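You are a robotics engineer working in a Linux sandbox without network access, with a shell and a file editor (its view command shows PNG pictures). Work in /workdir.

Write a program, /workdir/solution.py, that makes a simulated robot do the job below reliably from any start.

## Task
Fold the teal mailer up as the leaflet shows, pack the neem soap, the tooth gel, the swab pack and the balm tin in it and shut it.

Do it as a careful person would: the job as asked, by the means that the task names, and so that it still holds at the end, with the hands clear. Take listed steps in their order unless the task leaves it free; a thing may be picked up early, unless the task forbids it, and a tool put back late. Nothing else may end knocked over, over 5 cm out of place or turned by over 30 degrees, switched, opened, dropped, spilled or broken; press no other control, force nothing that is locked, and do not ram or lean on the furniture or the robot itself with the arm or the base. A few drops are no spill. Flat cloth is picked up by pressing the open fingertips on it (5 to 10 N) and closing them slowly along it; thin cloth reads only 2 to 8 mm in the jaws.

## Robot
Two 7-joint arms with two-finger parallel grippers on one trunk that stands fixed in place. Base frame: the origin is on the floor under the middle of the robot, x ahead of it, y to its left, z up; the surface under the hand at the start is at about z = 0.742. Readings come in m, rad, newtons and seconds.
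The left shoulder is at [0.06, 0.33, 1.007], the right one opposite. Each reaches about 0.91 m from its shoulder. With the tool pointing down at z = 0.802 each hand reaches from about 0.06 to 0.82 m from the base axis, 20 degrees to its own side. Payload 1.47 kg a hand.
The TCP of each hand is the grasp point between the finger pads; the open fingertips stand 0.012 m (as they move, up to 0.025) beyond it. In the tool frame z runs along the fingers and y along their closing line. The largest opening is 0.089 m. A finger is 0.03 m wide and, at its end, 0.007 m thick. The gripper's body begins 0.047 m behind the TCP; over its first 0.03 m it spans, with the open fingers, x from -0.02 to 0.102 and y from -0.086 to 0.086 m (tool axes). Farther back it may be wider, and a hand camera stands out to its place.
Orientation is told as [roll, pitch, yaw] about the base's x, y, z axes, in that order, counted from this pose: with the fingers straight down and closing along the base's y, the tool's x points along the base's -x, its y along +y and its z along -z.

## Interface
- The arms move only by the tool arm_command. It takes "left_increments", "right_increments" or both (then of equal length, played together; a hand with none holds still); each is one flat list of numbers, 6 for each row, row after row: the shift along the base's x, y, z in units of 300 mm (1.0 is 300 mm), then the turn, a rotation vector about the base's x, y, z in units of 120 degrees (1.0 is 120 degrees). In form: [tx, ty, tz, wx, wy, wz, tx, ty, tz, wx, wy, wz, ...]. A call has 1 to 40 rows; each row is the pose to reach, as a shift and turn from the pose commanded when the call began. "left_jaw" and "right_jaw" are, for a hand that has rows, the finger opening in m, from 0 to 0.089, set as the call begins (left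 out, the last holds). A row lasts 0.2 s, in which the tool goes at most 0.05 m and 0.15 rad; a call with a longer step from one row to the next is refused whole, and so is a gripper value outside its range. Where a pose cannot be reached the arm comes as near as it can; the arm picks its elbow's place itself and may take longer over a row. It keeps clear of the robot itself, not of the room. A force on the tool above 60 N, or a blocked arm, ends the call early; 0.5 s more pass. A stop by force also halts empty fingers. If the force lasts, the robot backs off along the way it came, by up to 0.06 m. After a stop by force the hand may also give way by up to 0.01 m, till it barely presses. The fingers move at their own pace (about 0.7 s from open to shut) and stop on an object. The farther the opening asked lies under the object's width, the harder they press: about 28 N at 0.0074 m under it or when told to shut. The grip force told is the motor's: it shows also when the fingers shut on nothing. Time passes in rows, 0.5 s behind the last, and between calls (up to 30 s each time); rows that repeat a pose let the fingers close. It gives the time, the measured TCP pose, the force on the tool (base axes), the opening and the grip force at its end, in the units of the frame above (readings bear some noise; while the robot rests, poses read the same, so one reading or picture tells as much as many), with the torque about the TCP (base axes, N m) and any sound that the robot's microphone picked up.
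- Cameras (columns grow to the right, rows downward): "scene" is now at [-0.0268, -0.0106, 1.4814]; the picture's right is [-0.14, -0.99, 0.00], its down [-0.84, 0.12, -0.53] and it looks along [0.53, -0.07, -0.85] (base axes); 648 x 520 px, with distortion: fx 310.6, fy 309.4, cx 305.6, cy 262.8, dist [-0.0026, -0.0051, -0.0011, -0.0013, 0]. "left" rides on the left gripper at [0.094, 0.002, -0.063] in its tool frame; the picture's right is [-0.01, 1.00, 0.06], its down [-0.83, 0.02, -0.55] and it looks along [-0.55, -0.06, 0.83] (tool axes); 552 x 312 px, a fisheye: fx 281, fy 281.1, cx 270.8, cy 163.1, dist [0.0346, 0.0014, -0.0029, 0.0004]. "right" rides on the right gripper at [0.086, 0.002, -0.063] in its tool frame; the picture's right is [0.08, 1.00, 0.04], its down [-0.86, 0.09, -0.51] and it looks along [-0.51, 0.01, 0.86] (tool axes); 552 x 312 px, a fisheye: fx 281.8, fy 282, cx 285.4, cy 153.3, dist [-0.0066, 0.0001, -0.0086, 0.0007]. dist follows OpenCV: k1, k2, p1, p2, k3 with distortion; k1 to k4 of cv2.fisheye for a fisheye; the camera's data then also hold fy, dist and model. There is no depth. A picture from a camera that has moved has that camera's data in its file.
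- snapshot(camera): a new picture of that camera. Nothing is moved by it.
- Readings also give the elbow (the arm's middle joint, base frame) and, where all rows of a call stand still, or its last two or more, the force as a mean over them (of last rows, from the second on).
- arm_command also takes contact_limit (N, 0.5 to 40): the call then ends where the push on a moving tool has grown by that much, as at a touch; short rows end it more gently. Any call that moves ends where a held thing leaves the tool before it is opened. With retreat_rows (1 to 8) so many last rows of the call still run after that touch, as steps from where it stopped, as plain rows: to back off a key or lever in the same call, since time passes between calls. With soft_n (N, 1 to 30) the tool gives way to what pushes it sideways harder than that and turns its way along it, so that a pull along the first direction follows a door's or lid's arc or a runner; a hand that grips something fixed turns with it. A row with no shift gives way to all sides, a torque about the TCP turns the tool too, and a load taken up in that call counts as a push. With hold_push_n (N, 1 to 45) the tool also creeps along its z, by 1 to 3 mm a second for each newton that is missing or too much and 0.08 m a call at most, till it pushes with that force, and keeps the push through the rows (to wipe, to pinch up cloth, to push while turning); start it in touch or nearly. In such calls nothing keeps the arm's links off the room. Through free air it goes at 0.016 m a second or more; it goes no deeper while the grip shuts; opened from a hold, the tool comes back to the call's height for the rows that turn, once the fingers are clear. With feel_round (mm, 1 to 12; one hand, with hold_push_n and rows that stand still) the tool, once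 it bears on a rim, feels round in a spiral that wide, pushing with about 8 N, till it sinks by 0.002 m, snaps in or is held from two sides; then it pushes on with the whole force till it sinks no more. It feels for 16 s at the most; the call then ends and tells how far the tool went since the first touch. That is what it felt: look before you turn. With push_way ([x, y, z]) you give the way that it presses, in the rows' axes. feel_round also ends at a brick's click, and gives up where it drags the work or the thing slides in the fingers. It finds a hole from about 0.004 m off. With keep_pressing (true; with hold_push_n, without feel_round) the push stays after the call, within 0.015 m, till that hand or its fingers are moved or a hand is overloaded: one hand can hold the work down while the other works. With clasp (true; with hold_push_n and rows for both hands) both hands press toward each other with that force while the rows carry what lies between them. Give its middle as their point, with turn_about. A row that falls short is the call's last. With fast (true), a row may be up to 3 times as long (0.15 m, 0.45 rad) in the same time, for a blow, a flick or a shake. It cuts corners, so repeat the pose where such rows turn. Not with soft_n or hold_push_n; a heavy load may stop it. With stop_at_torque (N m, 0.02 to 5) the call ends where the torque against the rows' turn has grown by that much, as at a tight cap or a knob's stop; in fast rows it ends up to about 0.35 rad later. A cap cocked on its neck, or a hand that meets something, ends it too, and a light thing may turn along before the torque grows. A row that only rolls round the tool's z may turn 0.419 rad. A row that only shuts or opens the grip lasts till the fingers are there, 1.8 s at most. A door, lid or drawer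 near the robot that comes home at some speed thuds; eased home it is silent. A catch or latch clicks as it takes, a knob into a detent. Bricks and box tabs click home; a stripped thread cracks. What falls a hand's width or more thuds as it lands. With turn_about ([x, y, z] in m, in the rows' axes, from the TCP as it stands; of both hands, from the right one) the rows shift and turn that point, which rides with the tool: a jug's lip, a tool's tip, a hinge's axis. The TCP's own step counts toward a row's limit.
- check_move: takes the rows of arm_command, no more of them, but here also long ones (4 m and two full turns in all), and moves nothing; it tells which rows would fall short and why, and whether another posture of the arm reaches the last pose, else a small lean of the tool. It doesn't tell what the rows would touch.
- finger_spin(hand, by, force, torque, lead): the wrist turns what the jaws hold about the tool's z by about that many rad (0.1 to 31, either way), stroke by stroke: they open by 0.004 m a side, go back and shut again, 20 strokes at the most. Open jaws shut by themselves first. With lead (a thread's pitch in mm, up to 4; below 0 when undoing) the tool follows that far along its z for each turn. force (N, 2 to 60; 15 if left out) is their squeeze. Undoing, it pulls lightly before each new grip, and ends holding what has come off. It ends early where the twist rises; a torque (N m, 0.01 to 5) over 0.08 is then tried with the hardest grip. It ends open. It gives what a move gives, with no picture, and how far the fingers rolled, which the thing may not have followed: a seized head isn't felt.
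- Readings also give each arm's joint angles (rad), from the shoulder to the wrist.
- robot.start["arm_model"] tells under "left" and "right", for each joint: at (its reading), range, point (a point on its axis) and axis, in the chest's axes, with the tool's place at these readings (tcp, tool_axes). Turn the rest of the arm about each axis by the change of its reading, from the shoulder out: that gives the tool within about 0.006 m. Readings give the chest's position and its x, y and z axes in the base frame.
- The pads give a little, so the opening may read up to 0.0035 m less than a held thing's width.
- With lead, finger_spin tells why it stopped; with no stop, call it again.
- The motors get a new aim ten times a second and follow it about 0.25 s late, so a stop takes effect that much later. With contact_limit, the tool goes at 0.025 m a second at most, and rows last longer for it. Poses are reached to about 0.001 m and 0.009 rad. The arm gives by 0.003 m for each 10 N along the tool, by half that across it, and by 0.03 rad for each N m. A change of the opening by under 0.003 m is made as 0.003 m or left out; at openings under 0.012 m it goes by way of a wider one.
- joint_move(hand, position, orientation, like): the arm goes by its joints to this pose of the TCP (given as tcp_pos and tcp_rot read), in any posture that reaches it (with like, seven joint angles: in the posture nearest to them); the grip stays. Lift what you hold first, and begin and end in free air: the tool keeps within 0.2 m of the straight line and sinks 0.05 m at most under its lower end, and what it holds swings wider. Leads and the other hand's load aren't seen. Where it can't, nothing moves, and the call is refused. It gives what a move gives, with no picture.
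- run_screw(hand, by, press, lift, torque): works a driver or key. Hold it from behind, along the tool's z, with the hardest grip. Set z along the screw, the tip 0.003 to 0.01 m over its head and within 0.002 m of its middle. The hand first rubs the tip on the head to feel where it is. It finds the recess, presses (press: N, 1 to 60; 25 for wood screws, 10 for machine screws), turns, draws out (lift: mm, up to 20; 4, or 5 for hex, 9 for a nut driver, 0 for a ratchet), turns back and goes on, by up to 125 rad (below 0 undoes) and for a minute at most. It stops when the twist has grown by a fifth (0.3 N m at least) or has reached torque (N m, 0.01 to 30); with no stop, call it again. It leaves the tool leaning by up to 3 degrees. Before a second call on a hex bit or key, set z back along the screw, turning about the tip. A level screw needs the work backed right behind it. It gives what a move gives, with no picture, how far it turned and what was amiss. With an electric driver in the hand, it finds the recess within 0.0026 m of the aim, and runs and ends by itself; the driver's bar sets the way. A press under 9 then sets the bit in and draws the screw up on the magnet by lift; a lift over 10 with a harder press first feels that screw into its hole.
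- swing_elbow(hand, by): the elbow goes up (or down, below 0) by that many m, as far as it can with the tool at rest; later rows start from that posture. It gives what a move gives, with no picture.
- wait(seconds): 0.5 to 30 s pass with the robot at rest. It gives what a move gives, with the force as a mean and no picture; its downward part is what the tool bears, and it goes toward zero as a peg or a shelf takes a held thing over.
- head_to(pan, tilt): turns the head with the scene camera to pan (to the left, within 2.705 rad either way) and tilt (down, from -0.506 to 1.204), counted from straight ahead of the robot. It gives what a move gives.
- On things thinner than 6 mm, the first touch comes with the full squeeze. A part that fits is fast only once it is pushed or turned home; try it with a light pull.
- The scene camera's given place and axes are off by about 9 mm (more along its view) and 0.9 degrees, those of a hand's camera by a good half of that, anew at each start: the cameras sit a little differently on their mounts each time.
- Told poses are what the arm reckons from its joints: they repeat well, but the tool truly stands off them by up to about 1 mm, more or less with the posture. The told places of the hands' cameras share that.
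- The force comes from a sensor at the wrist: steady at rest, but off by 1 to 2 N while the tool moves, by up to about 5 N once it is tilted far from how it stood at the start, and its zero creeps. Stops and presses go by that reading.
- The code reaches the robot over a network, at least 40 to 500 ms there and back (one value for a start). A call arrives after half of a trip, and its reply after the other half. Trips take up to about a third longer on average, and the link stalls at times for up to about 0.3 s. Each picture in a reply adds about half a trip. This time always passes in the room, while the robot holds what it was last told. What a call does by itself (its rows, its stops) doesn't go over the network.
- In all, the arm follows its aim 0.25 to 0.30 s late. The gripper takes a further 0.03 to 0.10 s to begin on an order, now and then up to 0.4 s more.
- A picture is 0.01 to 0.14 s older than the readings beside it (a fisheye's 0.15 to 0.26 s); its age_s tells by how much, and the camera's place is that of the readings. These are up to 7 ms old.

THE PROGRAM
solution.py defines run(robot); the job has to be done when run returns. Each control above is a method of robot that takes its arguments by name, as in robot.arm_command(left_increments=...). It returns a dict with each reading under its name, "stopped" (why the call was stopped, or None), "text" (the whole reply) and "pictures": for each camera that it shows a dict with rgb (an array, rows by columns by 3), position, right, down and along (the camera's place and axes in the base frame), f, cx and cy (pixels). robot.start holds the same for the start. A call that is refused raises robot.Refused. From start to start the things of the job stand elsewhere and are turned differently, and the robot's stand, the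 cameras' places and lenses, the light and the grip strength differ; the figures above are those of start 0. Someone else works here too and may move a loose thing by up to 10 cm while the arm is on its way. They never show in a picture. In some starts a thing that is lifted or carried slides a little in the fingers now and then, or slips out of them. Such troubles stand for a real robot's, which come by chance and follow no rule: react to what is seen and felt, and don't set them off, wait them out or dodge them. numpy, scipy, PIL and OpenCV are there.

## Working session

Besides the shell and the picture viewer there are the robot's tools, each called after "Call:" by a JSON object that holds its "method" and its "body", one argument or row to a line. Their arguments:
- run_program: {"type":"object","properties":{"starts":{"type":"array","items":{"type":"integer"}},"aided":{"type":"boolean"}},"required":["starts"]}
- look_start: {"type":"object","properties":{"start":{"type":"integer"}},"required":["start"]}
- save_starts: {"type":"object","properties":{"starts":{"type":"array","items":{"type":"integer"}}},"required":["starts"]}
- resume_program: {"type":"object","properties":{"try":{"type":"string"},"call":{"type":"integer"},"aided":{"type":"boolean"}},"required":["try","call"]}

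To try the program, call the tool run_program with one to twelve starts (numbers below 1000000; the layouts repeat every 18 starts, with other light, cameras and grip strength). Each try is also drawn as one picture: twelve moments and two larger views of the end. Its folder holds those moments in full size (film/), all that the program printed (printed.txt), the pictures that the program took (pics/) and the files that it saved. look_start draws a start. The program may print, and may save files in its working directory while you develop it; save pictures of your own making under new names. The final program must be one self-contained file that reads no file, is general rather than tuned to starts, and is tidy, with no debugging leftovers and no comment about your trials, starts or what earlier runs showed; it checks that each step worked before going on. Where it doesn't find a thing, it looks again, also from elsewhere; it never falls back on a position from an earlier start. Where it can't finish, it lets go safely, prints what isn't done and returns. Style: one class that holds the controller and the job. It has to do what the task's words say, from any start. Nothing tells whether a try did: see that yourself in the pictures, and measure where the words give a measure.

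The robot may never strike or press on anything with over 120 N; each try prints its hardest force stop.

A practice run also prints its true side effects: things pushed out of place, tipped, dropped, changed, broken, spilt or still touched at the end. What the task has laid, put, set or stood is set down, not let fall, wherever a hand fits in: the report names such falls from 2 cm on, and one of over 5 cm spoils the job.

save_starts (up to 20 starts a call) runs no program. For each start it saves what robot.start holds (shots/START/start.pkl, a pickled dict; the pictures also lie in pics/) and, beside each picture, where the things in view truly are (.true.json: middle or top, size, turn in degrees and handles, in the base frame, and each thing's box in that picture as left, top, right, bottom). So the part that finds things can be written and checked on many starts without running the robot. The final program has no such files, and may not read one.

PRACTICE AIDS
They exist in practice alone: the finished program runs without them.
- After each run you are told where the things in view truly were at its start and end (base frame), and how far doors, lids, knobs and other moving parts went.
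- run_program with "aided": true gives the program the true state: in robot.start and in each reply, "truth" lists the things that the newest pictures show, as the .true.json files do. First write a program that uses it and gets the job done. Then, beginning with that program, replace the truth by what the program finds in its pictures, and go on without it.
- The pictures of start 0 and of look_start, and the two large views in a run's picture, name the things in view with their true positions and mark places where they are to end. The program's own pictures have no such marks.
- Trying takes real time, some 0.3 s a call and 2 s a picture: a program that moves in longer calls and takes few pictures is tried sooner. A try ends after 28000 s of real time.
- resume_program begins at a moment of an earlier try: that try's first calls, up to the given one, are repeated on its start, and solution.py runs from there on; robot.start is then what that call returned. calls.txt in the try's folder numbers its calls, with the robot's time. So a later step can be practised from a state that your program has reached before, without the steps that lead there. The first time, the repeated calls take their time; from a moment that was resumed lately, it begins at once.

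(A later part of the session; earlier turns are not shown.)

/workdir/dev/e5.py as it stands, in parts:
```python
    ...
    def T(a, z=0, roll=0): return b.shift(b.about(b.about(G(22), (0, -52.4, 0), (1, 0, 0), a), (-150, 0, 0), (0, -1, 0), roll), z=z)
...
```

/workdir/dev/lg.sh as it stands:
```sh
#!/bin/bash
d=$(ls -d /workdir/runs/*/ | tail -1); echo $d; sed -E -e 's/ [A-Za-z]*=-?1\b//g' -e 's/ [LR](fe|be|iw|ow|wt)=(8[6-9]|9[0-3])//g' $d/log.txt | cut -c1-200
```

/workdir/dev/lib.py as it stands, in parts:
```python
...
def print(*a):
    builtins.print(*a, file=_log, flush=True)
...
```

View /workdir/tmp/a.png

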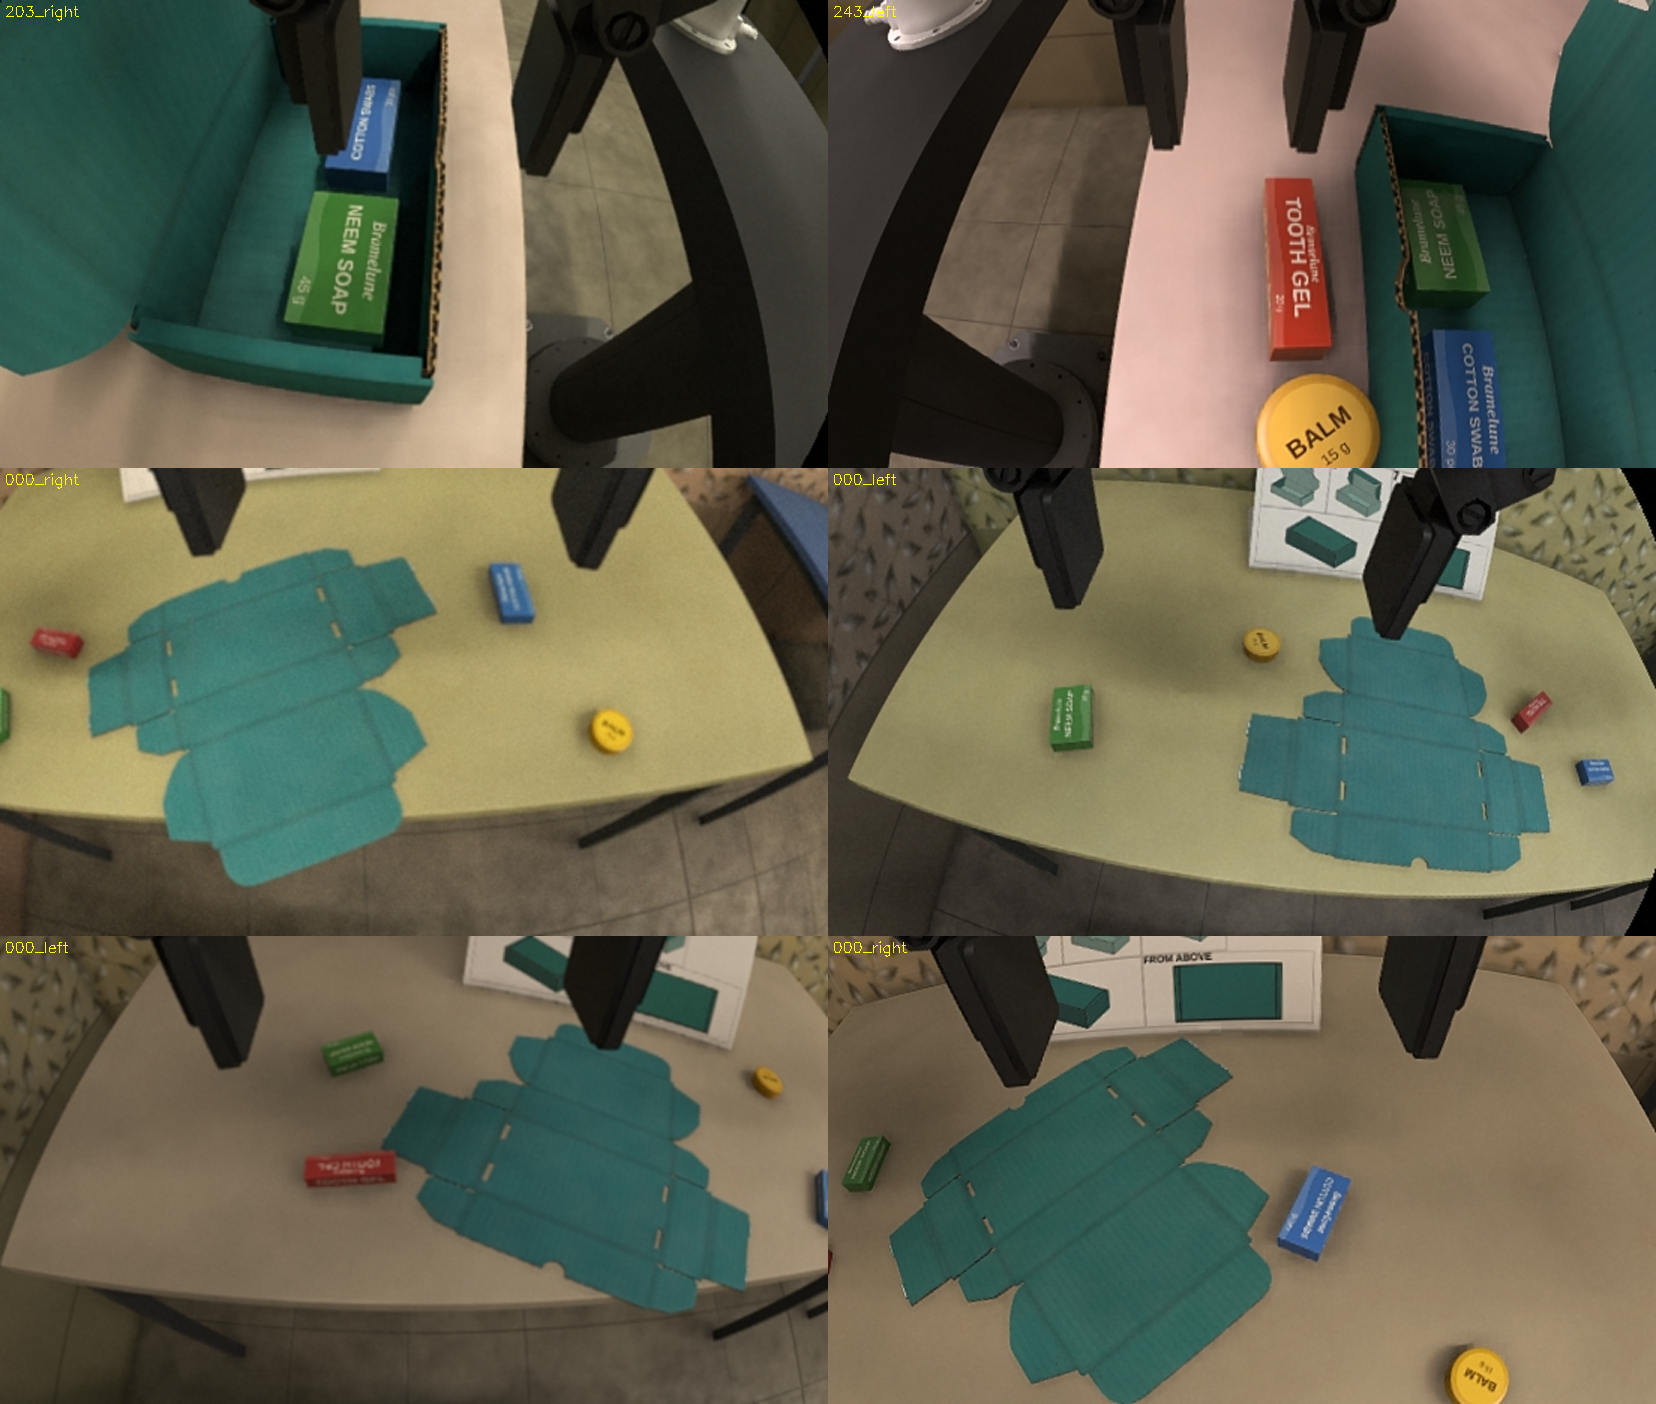

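```bash
cd /workdir/tmp; cat > col.py <<'E'
import sys; sys.path.insert(0,'/workdir/dev')
from lib import *
from builtins import print
import json,os,collections
D=collections.defaultdict(list)
for k in sorted(map(int,os.listdir('/workdir/shots'))):
    st=pickle.load(open(f'/workdir/shots/{k}/start.pkl','rb'))
    for cam in ('scene','left','right'):
        c=st['pictures'][cam]; T=json.load(open(f'/workdir/shots/{k}/pics/000_{cam}.true.json'))['things']
        hsv=cv2.cvtColor(cv2.GaussianBlur(c['rgb'].astype(np.float32)/255,(0,0),0.8),cv2.COLOR_RGB2HSV)
        for t in T:
            n=t['name']
            if n in('teal mailer','neem soap','tooth gel','swab pack','balm tin'):
                l,tp,r,b=t['box']; P=hsv[tp:b+1,l:r+1].reshape(-1,3); P=P[P[:,2]>0.2]
                if len(P)<150: continue
                q=P[P[:,1]>np.percentile(P[:,1],60)]; q[:,0]=(q[:,0]+60)%360-60
                D[n].append(np.r_[np.median(q,0),k])
                if n=='balm tin':
                    P=hsv[max(tp-15,0):b+15,max(l-15,0):r+15].reshape(-1,3).copy(); P[:,0]=(P[:,0]+60)%360-60; D['table'].append(np.r_[np.median(P,0),k])
for n,v in D.items():
    v=np.array(v); print(n,len(v)); print(np.percentile(v[:,:3],[0,3,25,50,75,97,100],axis=0).T.round(2))
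print(st.keys()); print({k:(v if k!='rgb' else v.shape) for k,v in c.items()}); print(st['text'][:100])
E
python3 col.py
```

```text
Traceback (most recent call last):
  File "/workdir/tmp/col.py", line 14, in <module>
    l,tp,r,b=t['box']; P=hsv[tp:b+1,l:r+1].reshape(-1,3); P=P[P[:,2]>0.2]
             ~^^^^^^^
KeyError: 'box'
```

```bash
cd /workdir/tmp; sed -i "s/if n in('teal mailer','neem soap','tooth gel','swab pack','balm tin'):/if n in('teal mailer','neem soap','tooth gel','swab pack','balm tin') and 'box' in t:/" col.py; python3 col.py
```

```text
teal mailer 105
[[158.32 164.23 168.89 173.36 178.79 190.18 192.83]
 [  0.4    0.44   0.49   0.51   0.54   0.6    0.6 ]
 [  0.25   0.31   0.36   0.41   0.45   0.55   0.59]]
neem soap 103
[[ 21.43  48.64  95.91 100.46 106.52 113.08 117.88]
 [  0.23   0.34   0.45   0.47   0.51   0.55   0.63]
 [  0.22   0.26   0.35   0.39   0.45   0.55   0.62]]
tooth gel 106
[[-3.21  0.25  5.24  7.91 11.31 17.85 58.07]
 [ 0.28  0.42  0.59  0.63  0.67  0.72  0.75]
 [ 0.3   0.35  0.45  0.52  0.6   0.77  0.84]]
swab pack 101
[[ 39.18  43.76 209.22 212.66 215.59 222.48 223.29]
 [  0.37   0.38   0.44   0.47   0.54   0.58   0.61]
 [  0.26   0.37   0.47   0.53   0.58   0.68   0.76]]
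balm tin 107
[[26.39 34.07 39.25 41.67 44.55 48.44 52.65]
 [ 0.18  0.4   0.71  0.75  0.78  0.85  0.92]
 [ 0.29  0.42  0.55  0.61  0.72  0.87  0.94]]
table 107
[[11.64 16.77 29.94 36.03 44.85 58.36 68.52]
 [ 0.15  0.19  0.28  0.31  0.38  0.43  0.47]
 [ 0.33  0.38  0.45  0.52  0.61  0.8   0.84]]
dict_keys(['stopped', 'text', 'clock', 'left_tcp_pos', 'left_tcp_rot', 'left_wrist_force', 'left_ft_torque', 'left_gripper_width', 'left_grip_force', 'left_joint angles', 'left_elbow', 'right_tcp_pos', 'right_tcp_rot', 'right_wrist_force', 'right_ft_torque', 'right_gripper_width', 'right_grip_force', 'right_joint angles', 'right_elbow', 'chest position', 'chest axes', 'head pan, tilt', 'pictures', 'arm_model'])
{'position': array([ 0.3276, -0.1911,  1.1323]), 'right': array([0.1036, 0.9946, 0.0012]), 'down': array([ 0.8528, -0.0894,  0.5145]), 'along': array([ 0.5119, -0.0523, -0.8575]), 'f': 275.4, 'cx': 280.3, 'cy': 154.5, 'fy': 275.6, 'dist': array([ 0.0123,  0.0035, -0.0028,  0.0001]), 'model': 'fisheye', 'age_s': 0.234, 'rgb': (312, 552, 3)}
clock: 0.0
left_tcp_pos: [0.4121, 0.211, 1.0681]
left_tcp_rot: [0.0, 0.002, 0.002]
left_wrist_force:
```

```bash
cd /workdir/runs; for r in 022 023 026 027; do echo == $r; sed -E -e 's/ [A-Za-z]*=-?1\b//g' ${r}_start0/log.txt | grep -v NEAR | sed -E 's/ F\[[^]]*\]//g; s/\.[0-9]//g' | cut -c1-150; done | head -120
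```

```text
== 022
[19 bend134] L[2,12,7] w0 R[17,-39,33] w0 M[0, 0, 2] y0 t0 FW=132
[19 wait20] L[2,12,7] w0 R[17,-39,34] w0 M[0, 1, 2] y0 t0 FW=131
[20 free] L[2,12,7] w0 R[18,-86,40] w0 M[0, 1, 2] y0 t0 FW=79
[21 bend146] L[2,12,7] w0 R[17,-35,29] w0 M[0, 1, 2] y0 t0 FW=140 Lfe=-10 Rfe=-10
[22 free] L[2,12,7] w0 R[17,-86,39] w0 M[0, 1, 2] y0 t0 FW=80
[23 bend146] L[2,12,7] w0 R[17,-35,29] w0 M[0, 1, 2] y0 t0 FW=140 Lfe=-10 Rfe=-10
[23 wait5] L[2,12,7] w0 R[17,-34,28] w0 M[0, 1, 2] y0 t0 FW=141 Lfe=-13 Rfe=-13
[24 free] L[2,12,7] w0 R[17,-87,39] w0 M[0, 1, 2] y0 t0 FW=84
[25 bend146] L[2,12,7] w0 R[17,-35,29] w0 M[0, 1, 2] y0 t0 FW=140 Lfe=-11 Rfe=-11
[25 wait20] L[2,12,6] w0 R[17,-34,28] w0 M[0, 1, 2] y0 t0 FW=141 Lfe=-13 Rfe=-13
[26 free] L[2,12,6] w0 R[17,-86,39] w0 M[0, 1, 2] y0 t0 FW=84
[27 bend156] L[2,12,6] w0 R[17,-33,25] w0 M[0, 1, 2] y0 t0 FW=146 Lfe=-24 Rfe=-24
[28 free] L[2,12,6] w0 R[18,-86,39] w0 M[0, 1, 2] y0 t0 FW=85 Lfe=-9 Rfe=-9
[29 bend156] L[2,12,6] w0 R[17,-32,24] w0 M[0, 1, 2] y0 t0 FW=147 Lfe=-28 Rfe=-28
[29 wait5] L[2,12,6] w0 R[17,-31,23] w0 M[0, 1, 2] y0 t0 FW=149 Lfe=-39 Rfe=-39
[30 free] L[2,12,6] w0 R[17,-87,39] w0 M[0, 1, 2] y0 t0 FW=89 Lfe=-17 Rfe=-17
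[31 bend166] L[2,13,6] w0 R[14,-30,19] w0 M[0, 1, 2] y0 t0 FW=155 Lfe=-57 Rfe=-57
[31 wait3] L[2,13,6] w0 R[14,-29,17] w0 M[0, 1, 2] y0 t0 FW=158 Lfe=-71 Rfe=-71
[32 free] L[2,13,6] w0 R[17,-86,39] w0 M[0, 1, 2] y0 t0 FW=94 Lfe=-37 Rfe=-37
[32 wait] L[2,13,6] w0 R[17,-86,39] w0 M[0, 1, 2] y0 t0 FW=94 Lfe=-37 Rfe=-37
== 023
[4 caged] L[-156,73,1] w0 R[155,-72,-0] w0 M[0, 0, 2] y-0 t0 
[5 moved] L[-154,73,0] w0 R[155,-71,0] w0 M[5, 8, 2] y0 t0 
[9 pushed] L[-177,65,0] w0 R[177,63,0] w0 M[4, 0, 2] y0 t0 
[12 hold] L[7,8,6] w0 R[20,-111,-30] w0 M[5, -3, 2] y-1 t0 FW=-3
[13 bend150] L[7,9,6] w0 R[17,-37,27] w0 M[5, -3, 2] y-1 t0 FW=143 Lfe=-18 Rfe=-18
[14 dwell] L[7,9,6] w0 R[17,-36,25] w0 M[5, -2, 2] y-1 t0 FW=146 Lfe=-26 Rfe=-26
[15 free] L[7,9,6] w0 R[23,-88,36] w0 M[5, -2, 2] y-1 t0 FW=85 Lfe=-10 Rfe=-10
   look scene M[5, -2, 2] y-1 t0 FW=85 Lfe=-10 Rfe=-10
[21 grip] L[27,-55,21] w2 R[199,180,130] w0 M[0, 0, 2] y0 t0 FW=80 Lfe=-10 Rfe=-10
[22 tipped] L[9,-56,81] w2 R[129,227,31] w0 M[-9, -1, 53] y0 t20 FW=78 Lfe=-10 Low=8 Rfe=-10
[23 under] L[9,-56,81] w2 R[62,226,32] w0 M[-9, -1, 53] y0 t20 FW=78 Lfe=-10 Rfe=-10
[24 rest] L[28,-58,20] w2 R[62,226,32] w0 M[1, -3, 15] y0 t14 FW=86 Lfe=-10 Rfe=-10 Rwg=2
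[25 released] L[28,-58,21] w40 R[62,226,32] w0 M[1, -3, 16] y0 t14 FW=84 Lfe=-10 Rfe=-10 Rwg=2
[27 above] L[36,-0,30] w0 R[62,226,32] w0 M[0, -4, 15] y0 t14 FW=84 Rfe=-10 Rwg=2
[28 hold] L[36,-2,6] w0 R[62,226,32] w0 M[0, -2, 2] y0 t0 BW=12 FW=84 LID=9 Rfe=-10
[29 bend75] L[36,-2,6] w0 R[61,91,169] w0 M[0, -2, 2] y0 t0 BW=73 FW=84 LID=11 Rfe=-10 TUCK=2
[30 free] L[36,-2,6] w0 R[61,210,72] w0 M[0, -2, 2] y0 t0 BW=32 FW=84 Rfe=-10 TUCK=2
[33 hold2] L[-173,-1,11] w61 R[62,209,72] w0 M[0, -2, 2] y0 t0 Lfe=-10 TUCK=2
[34 bend130] L[-173,-1,11] w61 R[61,-61,131] w0 M[0, -2, 2] y0 t0 LID=8 Lfe=-10 Rfe=-10 TUCK=2
[35 slid] L[-174,-1,11] w62 R[-15,34,36] w0 M[-3, 9, 2] y3 t0 BW=136 FW=84 LID=2 Lbe=-2 Lfe=-10
[36 dwell] L[-174,-1,11] w62 R[-15,30,30] w0 M[-3, 9, 2] y3 t0 BW=144 FW=84 LID=2 Lbe=-18 Lfe=-10
[37 free] L[-174,-1,11] w62 R[62,106,164] w0 M[-3, 9, 2] y3 t0 Lbe=-6 Lfe=-10 Rbe=-6
STOPPED stopped in row 3 (left hand): the held thing left the tool; the comman
   look scene M[-3, 9, 2] y3 t0 Lbe=-6 Lfe=-10 Rbe=-6
[45 grip] L[-29,-53,25] w2 R[162,106,165] w0 M[4, 0, 2] y0 t0 BW=80 FW=86 Lbe=-6 Lfe=-11
   look scene M[4, 0, 2] y0 t0 BW=80 FW=86 Lbe=-6 Lfe=-11
[48 behind] L[-29,-53,25] w2 R[127,80,21] w0 M[4, 0, 2] y0 t0 BW=80 FW=86 Lfe=-11 Rbe=-6
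[49 back ear] L[-32,-52,25] w3 R[68,18,22] w0 M[0, 2, 2] y1 t0 BW=84 FW=86 Lfe=-11 Rbe=141 Rfe=-10 Rwg=119
[50 free] L[-30,-53,25] w2 R[126,-80,22] w0 M[3, 0, 2] y0 t0 BW=81 FW=86 Lfe=-11 Rbe=80 Rfe=-10
[51 front ear] L[-30,-53,25] w2 R[68,-19,22] w0 M[3, 0, 2] y0 t0 BW=81 FW=86 Lfe=-11 Rbe=80 Rfe=152 Rwg=67
[52 free] L[-30,-53,25] w2 R[183,-33,90] w0 M[3, 0, 2] y0 t0 BW=81 FW=86 Lfe=-11 Rfe=87 Rwg=67
[59 grip] L[-158,-59,109] w30 R[29,-53,25] w2 M[3, 0, 2] y0 t0 BW=81 FW=86 Lfe=-11 Rbe=80 Rfe=87 Rwg=67
   look scene M[3, 0, 2] y0 t0 BW=81 FW=86 Lfe=-11 Rbe=80 Rfe=87 Rwg=67
[62 behind] L[-126,80,22] w0 R[29,-53,25] w2 M[3, 0, 2] y0 t0 BW=81 FW=86 Lbe=-6 Rbe=80 Rfe=87
[63 back ear] L[-68,18,22] w0 R[29,-53,25] w2 M[3, 0, 2] y0 t0 BW=78 FW=86 Lbe=139 Lfe=-11 Rfe=87
[64 free] L[-127,-80,22] w0 R[29,-53,25] w2 M[3, 1, 2] y0 t0 BW=78 FW=86 Lbe=79 Lfe=-10 Rbe=80 Rfe=87
[65 front ear] L[-68,-19,21] w0 R[29,-53,25] w2 M[3, 0, 2] y0 t0 FW=86 Lbe=79 Lfe=146 Rbe=80 Rfe=87
[66 free] L[-183,-33,89] w0 R[29,-53,25] w2 M[3, 0, 2] y0 t0 BW=78 FW=86 Lfe=83 Rbe=80 Rfe=87
   look scene M[3, 0, 2] y0 t0 BW=78 FW=86 Lfe=83 Rbe=80 Rfe=87
[70 under] L[-202,-0,14] w0 R[35,-53,37] w2 M[6, 0, 17] y0 t8 BW=78 FW=86 Lfe=83 Rbe=80 Rfe=87 Row=6
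[71 down] L[-203,-0,14] w0 R[30,-52,25] w2 M[5, 1, 2] y0 t0 BW=78 FW=88 Lbe=79 Lfe=83 Liw=4 Low=10 Lwt=5 Rbe=80 Rfe=87
[72 up35] L[-189,-0,41] w0 R[30,-52,25] w2 M[5, 1, 2] y0 t0 BW=78 FW=88 Lbe=79 Lfe=83 Liw=8 Low=24 Lwt=9 Rbe=80 Rfe=87
[73 up55] L[-167,0,67] w0 R[30,-52,25] w2 M[5, 1, 2] y0 t0 FW=88 Lbe=79 Lfe=83 Liw=8 Low=44 Lwt=9 Rbe=80 Rfe=87
[74 up75] L[-139,0,86] w0 R[30,-52,25] w2 M[5, 1, 2] y0 t0 FW=88 Lbe=82 Lfe=86 Liw=8 Low=65 Lwt=8 Rbe=80 Rfe=87
[75 up95] L[-104,0,89] w0 R[30,-52,25] w2 M[5, 1, 2] y0 t0 FW=88 Lbe=89 Lfe=89 Liw=6 Low=88 Lwt=7 Rbe=80 Rfe=87
[76 up105] L[-86,-0,86] w0 R[30,-52,25] w2 M[5, 1, 2] y0 t0 FW=88 Lbe=90 Lfe=90 Liw=13 Low=91 Lwt=21 Rbe=80 Rfe=87
[77 free] L[-213,0,47] w0 R[30,-52,25] w2 M[4, 1, 2] y0 t0 BW=78 FW=88 Low=46 Lwt=7 Rbe=80 Rfe=87 Rwg=67
[79 A0] L[-122,-0,92] w36 R[30,-52,24] w2 M[4, 1, 2] y0 t0 FW=88 Lbe=88 Lfe=89 Liw=3 Low=86 Lwt=10 Rbe=80 Rfe=87
[80 A30] L[-103,0,84] w35 R[30,-52,24] w2 M[4, 1, 2] y0 t0 FW=88 Lbe=90 Lfe=90 Liw=11 Low=90 Lwt=20 Rbe=80 Rfe=87
[81 A60] L[-91,0,71] w36 R[30,-52,24] w2 M[4, 1, 2] y0 t0 FW=88 Lbe=92 Lfe=90 Liw=15 Low=90 Lwt=42 Rbe=80 Rfe=87
[82 A90] L[-88,0,54] w36 R[30,-52,24] w2 M[4, 1, 2] y0 t0 FW=88 Lbe=90 Lfe=89 Liw=24 Low=88 Lwt=70 Rbe=80 Rfe=87
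   look left M[4, 1, 2] y0 t0 FW=88 Lbe=90 Lfe=89 Liw=24 Low=87 Lwt=71 Rbe=80 Rfe=87
[84 z45] L[-88,0,47] w36 R[30,-52,24] w2 M[4, 1, 2] y0 t0 FW=88 Lbe=91 Lfe=89 Liw=36 Low=87 Lwt=76 Rbe=80 Rfe=87
[85 z35] L[-87,0,36] w36 R[30,-52,24] w2 M[4, 1, 2] y0 t0 FW=88 Lbe=89 Lfe=89 Liw=61 Low=87 Lwt=73 Rbe=80 Rfe=87
[86 z20] L[-89,-0,20] w36 R[30,-52,24] w2 M[4, 1, 2] y0 t0 FW=88 Lbe=89 Lfe=89 Liw=85 Low=88 Lwt=70 Rbe=80 Rfe=87
   look left M[4, 1, 2] y0 t0 FW=88 Lbe=89 Lfe=89 Liw=85 Low=88 Lwt=70 Rbe=80 Rfe=87
[88 w24] L[-88,0,20] w24 R[28,-52,24] w2 M[3, 1, 2] y0 t0 FW=88 Lbe=89 Lfe=89 Liw=91 Low=88 Lwt=70 Rbe=80 Rfe=87
[89 w16] L[-90,0,19] w16 R[28,-52,24] w3 M[2, 0, 2] y0 t0 FW=88 Lbe=89 Lfe=89 Liw=102 Low=89 Lwt=69 Rbe=80 Rfe=87
[90 w10] L[-93,-0,19] w9 R[27,-52,24] w3 M[1, 0, 2] y0 t0 FW=88 Lbe=90 Lfe=90 Liw=111 Low=90 Lwt=69 Rbe=80 Rfe=87
[91 w4] L[-93,-0,19] w9 R[27,-52,24] w3 M[1, 0, 2] y0 t0 FW=88 Lbe=90 Lfe=90 Liw=111 Low=90 Lwt=69 Rbe=80 Rfe=87
   look left M[1, 0, 2] y0 t0 FW=88 Lbe=90 Lfe=90 Liw=111 Low=90 Lwt=69 Rbe=80 Rfe=87
[93 open] L[-93,-0,19] w29 R[27,-52,24] w3 M[1, 0, 2] y0 t0 FW=88 Lbe=89 Lfe=89 Liw=98 Low=88 Lwt=64 Rbe=80 Rfe=87
[94 up] L[-95,-0,79] w29 R[27,-52,24] w2 M[2, 0, 2] y0 t0 FW=88 Lbe=80 Lfe=84 Liw=64 Low=51 Lwt=40 Rbe=80 Rfe=87
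   look left M[2, 0, 2] y0 t0 FW=88 Lbe=80 Lfe=84 Liw=64 Low=51 Lwt=40 Rbe=80 Rfe=87
== 026
[82 start] L[-88,-0,54] w36 R[29,-53,25] w2 M[0, 0, 2] y0 t0 FW=88 Lbe=91 Lfe=89 Liw=27 Low=88 Lwt=68 Rbe=80 Rfe=85
[83 u70 z52] L[-94,-0,52] w36 R[29,-53,25] w2 M[0, 0, 2] y0 t0 BW=79 FW=88 Lbe=88 Lfe=89 Liw=25 Low=84 Lwt=78 Rbe=80 Rfe=85
[84 u76 z51] L[-99,0,52] w36 R[29,-53,25] w2 M[0, 0, 2] y0 t0 BW=79 FW=88 Lbe=88 Lfe=89 Liw=26 Low=84 Lwt=78 Rbe=80 Rfe=85
[85 u80 z50] L[-102,0,52] w36 R[29,-53,25] w2 M[0, 0, 2] y0 t0 BW=79 FW=88 Lbe=88 Lfe=89 Liw=26 Low=83 Lwt=78 Rbe=80 Rfe=85
[86 u82 z49] L[-103,0,52] w37 R[29,-53,25] w2 M[0, 0, 2] y0 t0 BW=80 FW=88 Lbe=88 Lfe=89 Liw=27 Low=83 Lwt=78 Rbe=80 Rfe=85
[87 u82 z48] L[-103,0,52] w37 R[29,-53,25] w2 M[0, 0, 2] y0 t0 BW=80 FW=88 Lbe=88 Lfe=89 Liw=28 Low=83 Lwt=79 Rbe=80 Rfe=85
[88 dwell] L[-104,0,51] w36 R[29,-53,25] w2 M[-1, 0, 2] y0 t0 BW=81 FW=88 Lbe=88 Lfe=89 Liw=29 Low=82 Lwt=79 Rbe=80 Rfe=85
   look left M[-1, 0, 2] y0 t0 FW=88 Lbe=88 Lfe=89 Liw=29 Low=82 Lwt=79 Rbe=80 Rfe=85
[90 in] L[-90,0,47] w36 R[28,-53,24] w2 M[-1, 0, 2] y0 t0 FW=88 Lbe=89 Lfe=89 Liw=25 Low=86 Lwt=82 Rbe=80 Rfe=85
[91 z35] L[-88,-0,36] w37 R[28,-53,24] w2 M[-1, 0, 2] y0 t0 FW=88 Lbe=89 Lfe=89 Liw=50 Low=87 Lwt=83 Rbe=80 Rfe=85
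[92 z20] L[-91,-0,18] w36 R[28,-53,24] w2 M[-1, 0, 2] y0 t0 FW=88 Lbe=89 Lfe=89 Liw=74 Low=88 Lwt=80 Rbe=80 Rfe=85
[93 w24] L[-89,-0,17] w24 R[28,-53,24] w2 M[-1, 0, 2] y0 t0 FW=88 Lbe=89 Lfe=89 Liw=77 Low=88 Lwt=80 Rbe=80 Rfe=85
[94 w16] L[-92,-1,17] w16 R[28,-53,24] w2 M[-1, 0, 2] y0 t0 FW=88 Lbe=89 Lfe=89 Liw=90 Low=89 Lwt=79 Rbe=80 Rfe=85
[95 w10] L[-95,-1,18] w9 R[28,-53,24] w2 M[-1, 0, 2] y0 t0 FW=88 Lbe=90 Lfe=90 Liw=109 Low=90 Lwt=71 Rbe=80 Rfe=85
[96 w4] L[-95,-1,18] w9 R[28,-53,24] w2 M[-1, 0, 2] y0 t0 FW=88 Lbe=90 Lfe=90 Liw=109 Low=90 Lwt=71 Rbe=80 Rfe=85
   look left M[-1, 0, 2] y0 t0 FW=88 Lbe=90 Lfe=90 Liw=109 Low=90 Lwt=71 Rbe=80 Rfe=85
[98 open] L[-95,-1,17] w29 R[28,-53,24] w2 M[-1, 0, 2] y0 t0 FW=88 Lbe=90 Lfe=90 Liw=108 Low=90 Lwt=71 Rbe=80 Rfe=85
[99 up] L[-95,-1,78] w29 R[28,-53,24] w2 M[-1, 0, 2] y0 t0 FW=88 Lbe=90 Lfe=90 Liw=108 Low=90 Lwt=71 Rbe=80 Rfe=85
   look left M[-1, 0, 2] y0 t0 FW=88 Lbe=90 Lfe=90 Liw=108 Low=90 Lwt=71 Rbe=80 Rfe=85
== 027
[94 start] L[-92,-1,17] w16 R[28,-53,24] w2 M[-1, 0, 2] y0 t0 FW=88 Lbe=89 Lfe=89 Liw=90 Low=89 Lwt=79 Rbe=80 Rfe=85
[95 w13] L[-94,-0,17] w13 R[27,-53,24] w2 M[-2, 0, 2] y0 t0 FW=88 Lbe=89 Lfe=89 Liw=101 Low=89 Lwt=72 Rbe=80 Rfe=85
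clock: 261
left_tcp_pos: [0304, 0934, 0852]
left_tcp_rot: [006, 005, 0]
left_wrist_force: [-1, -3, 0]
left_mean force: [-11, -38, 05]
left_ft_torque: [-03, 01, 01]
left_gripper_width: 0137
left_grip_force: 4
left_joint angles: [095, 036, 067, 251, -015, 074, -287]
left_elbow: [0678, 083, 18]
right_tcp_pos: [077, -043, 0871]
```

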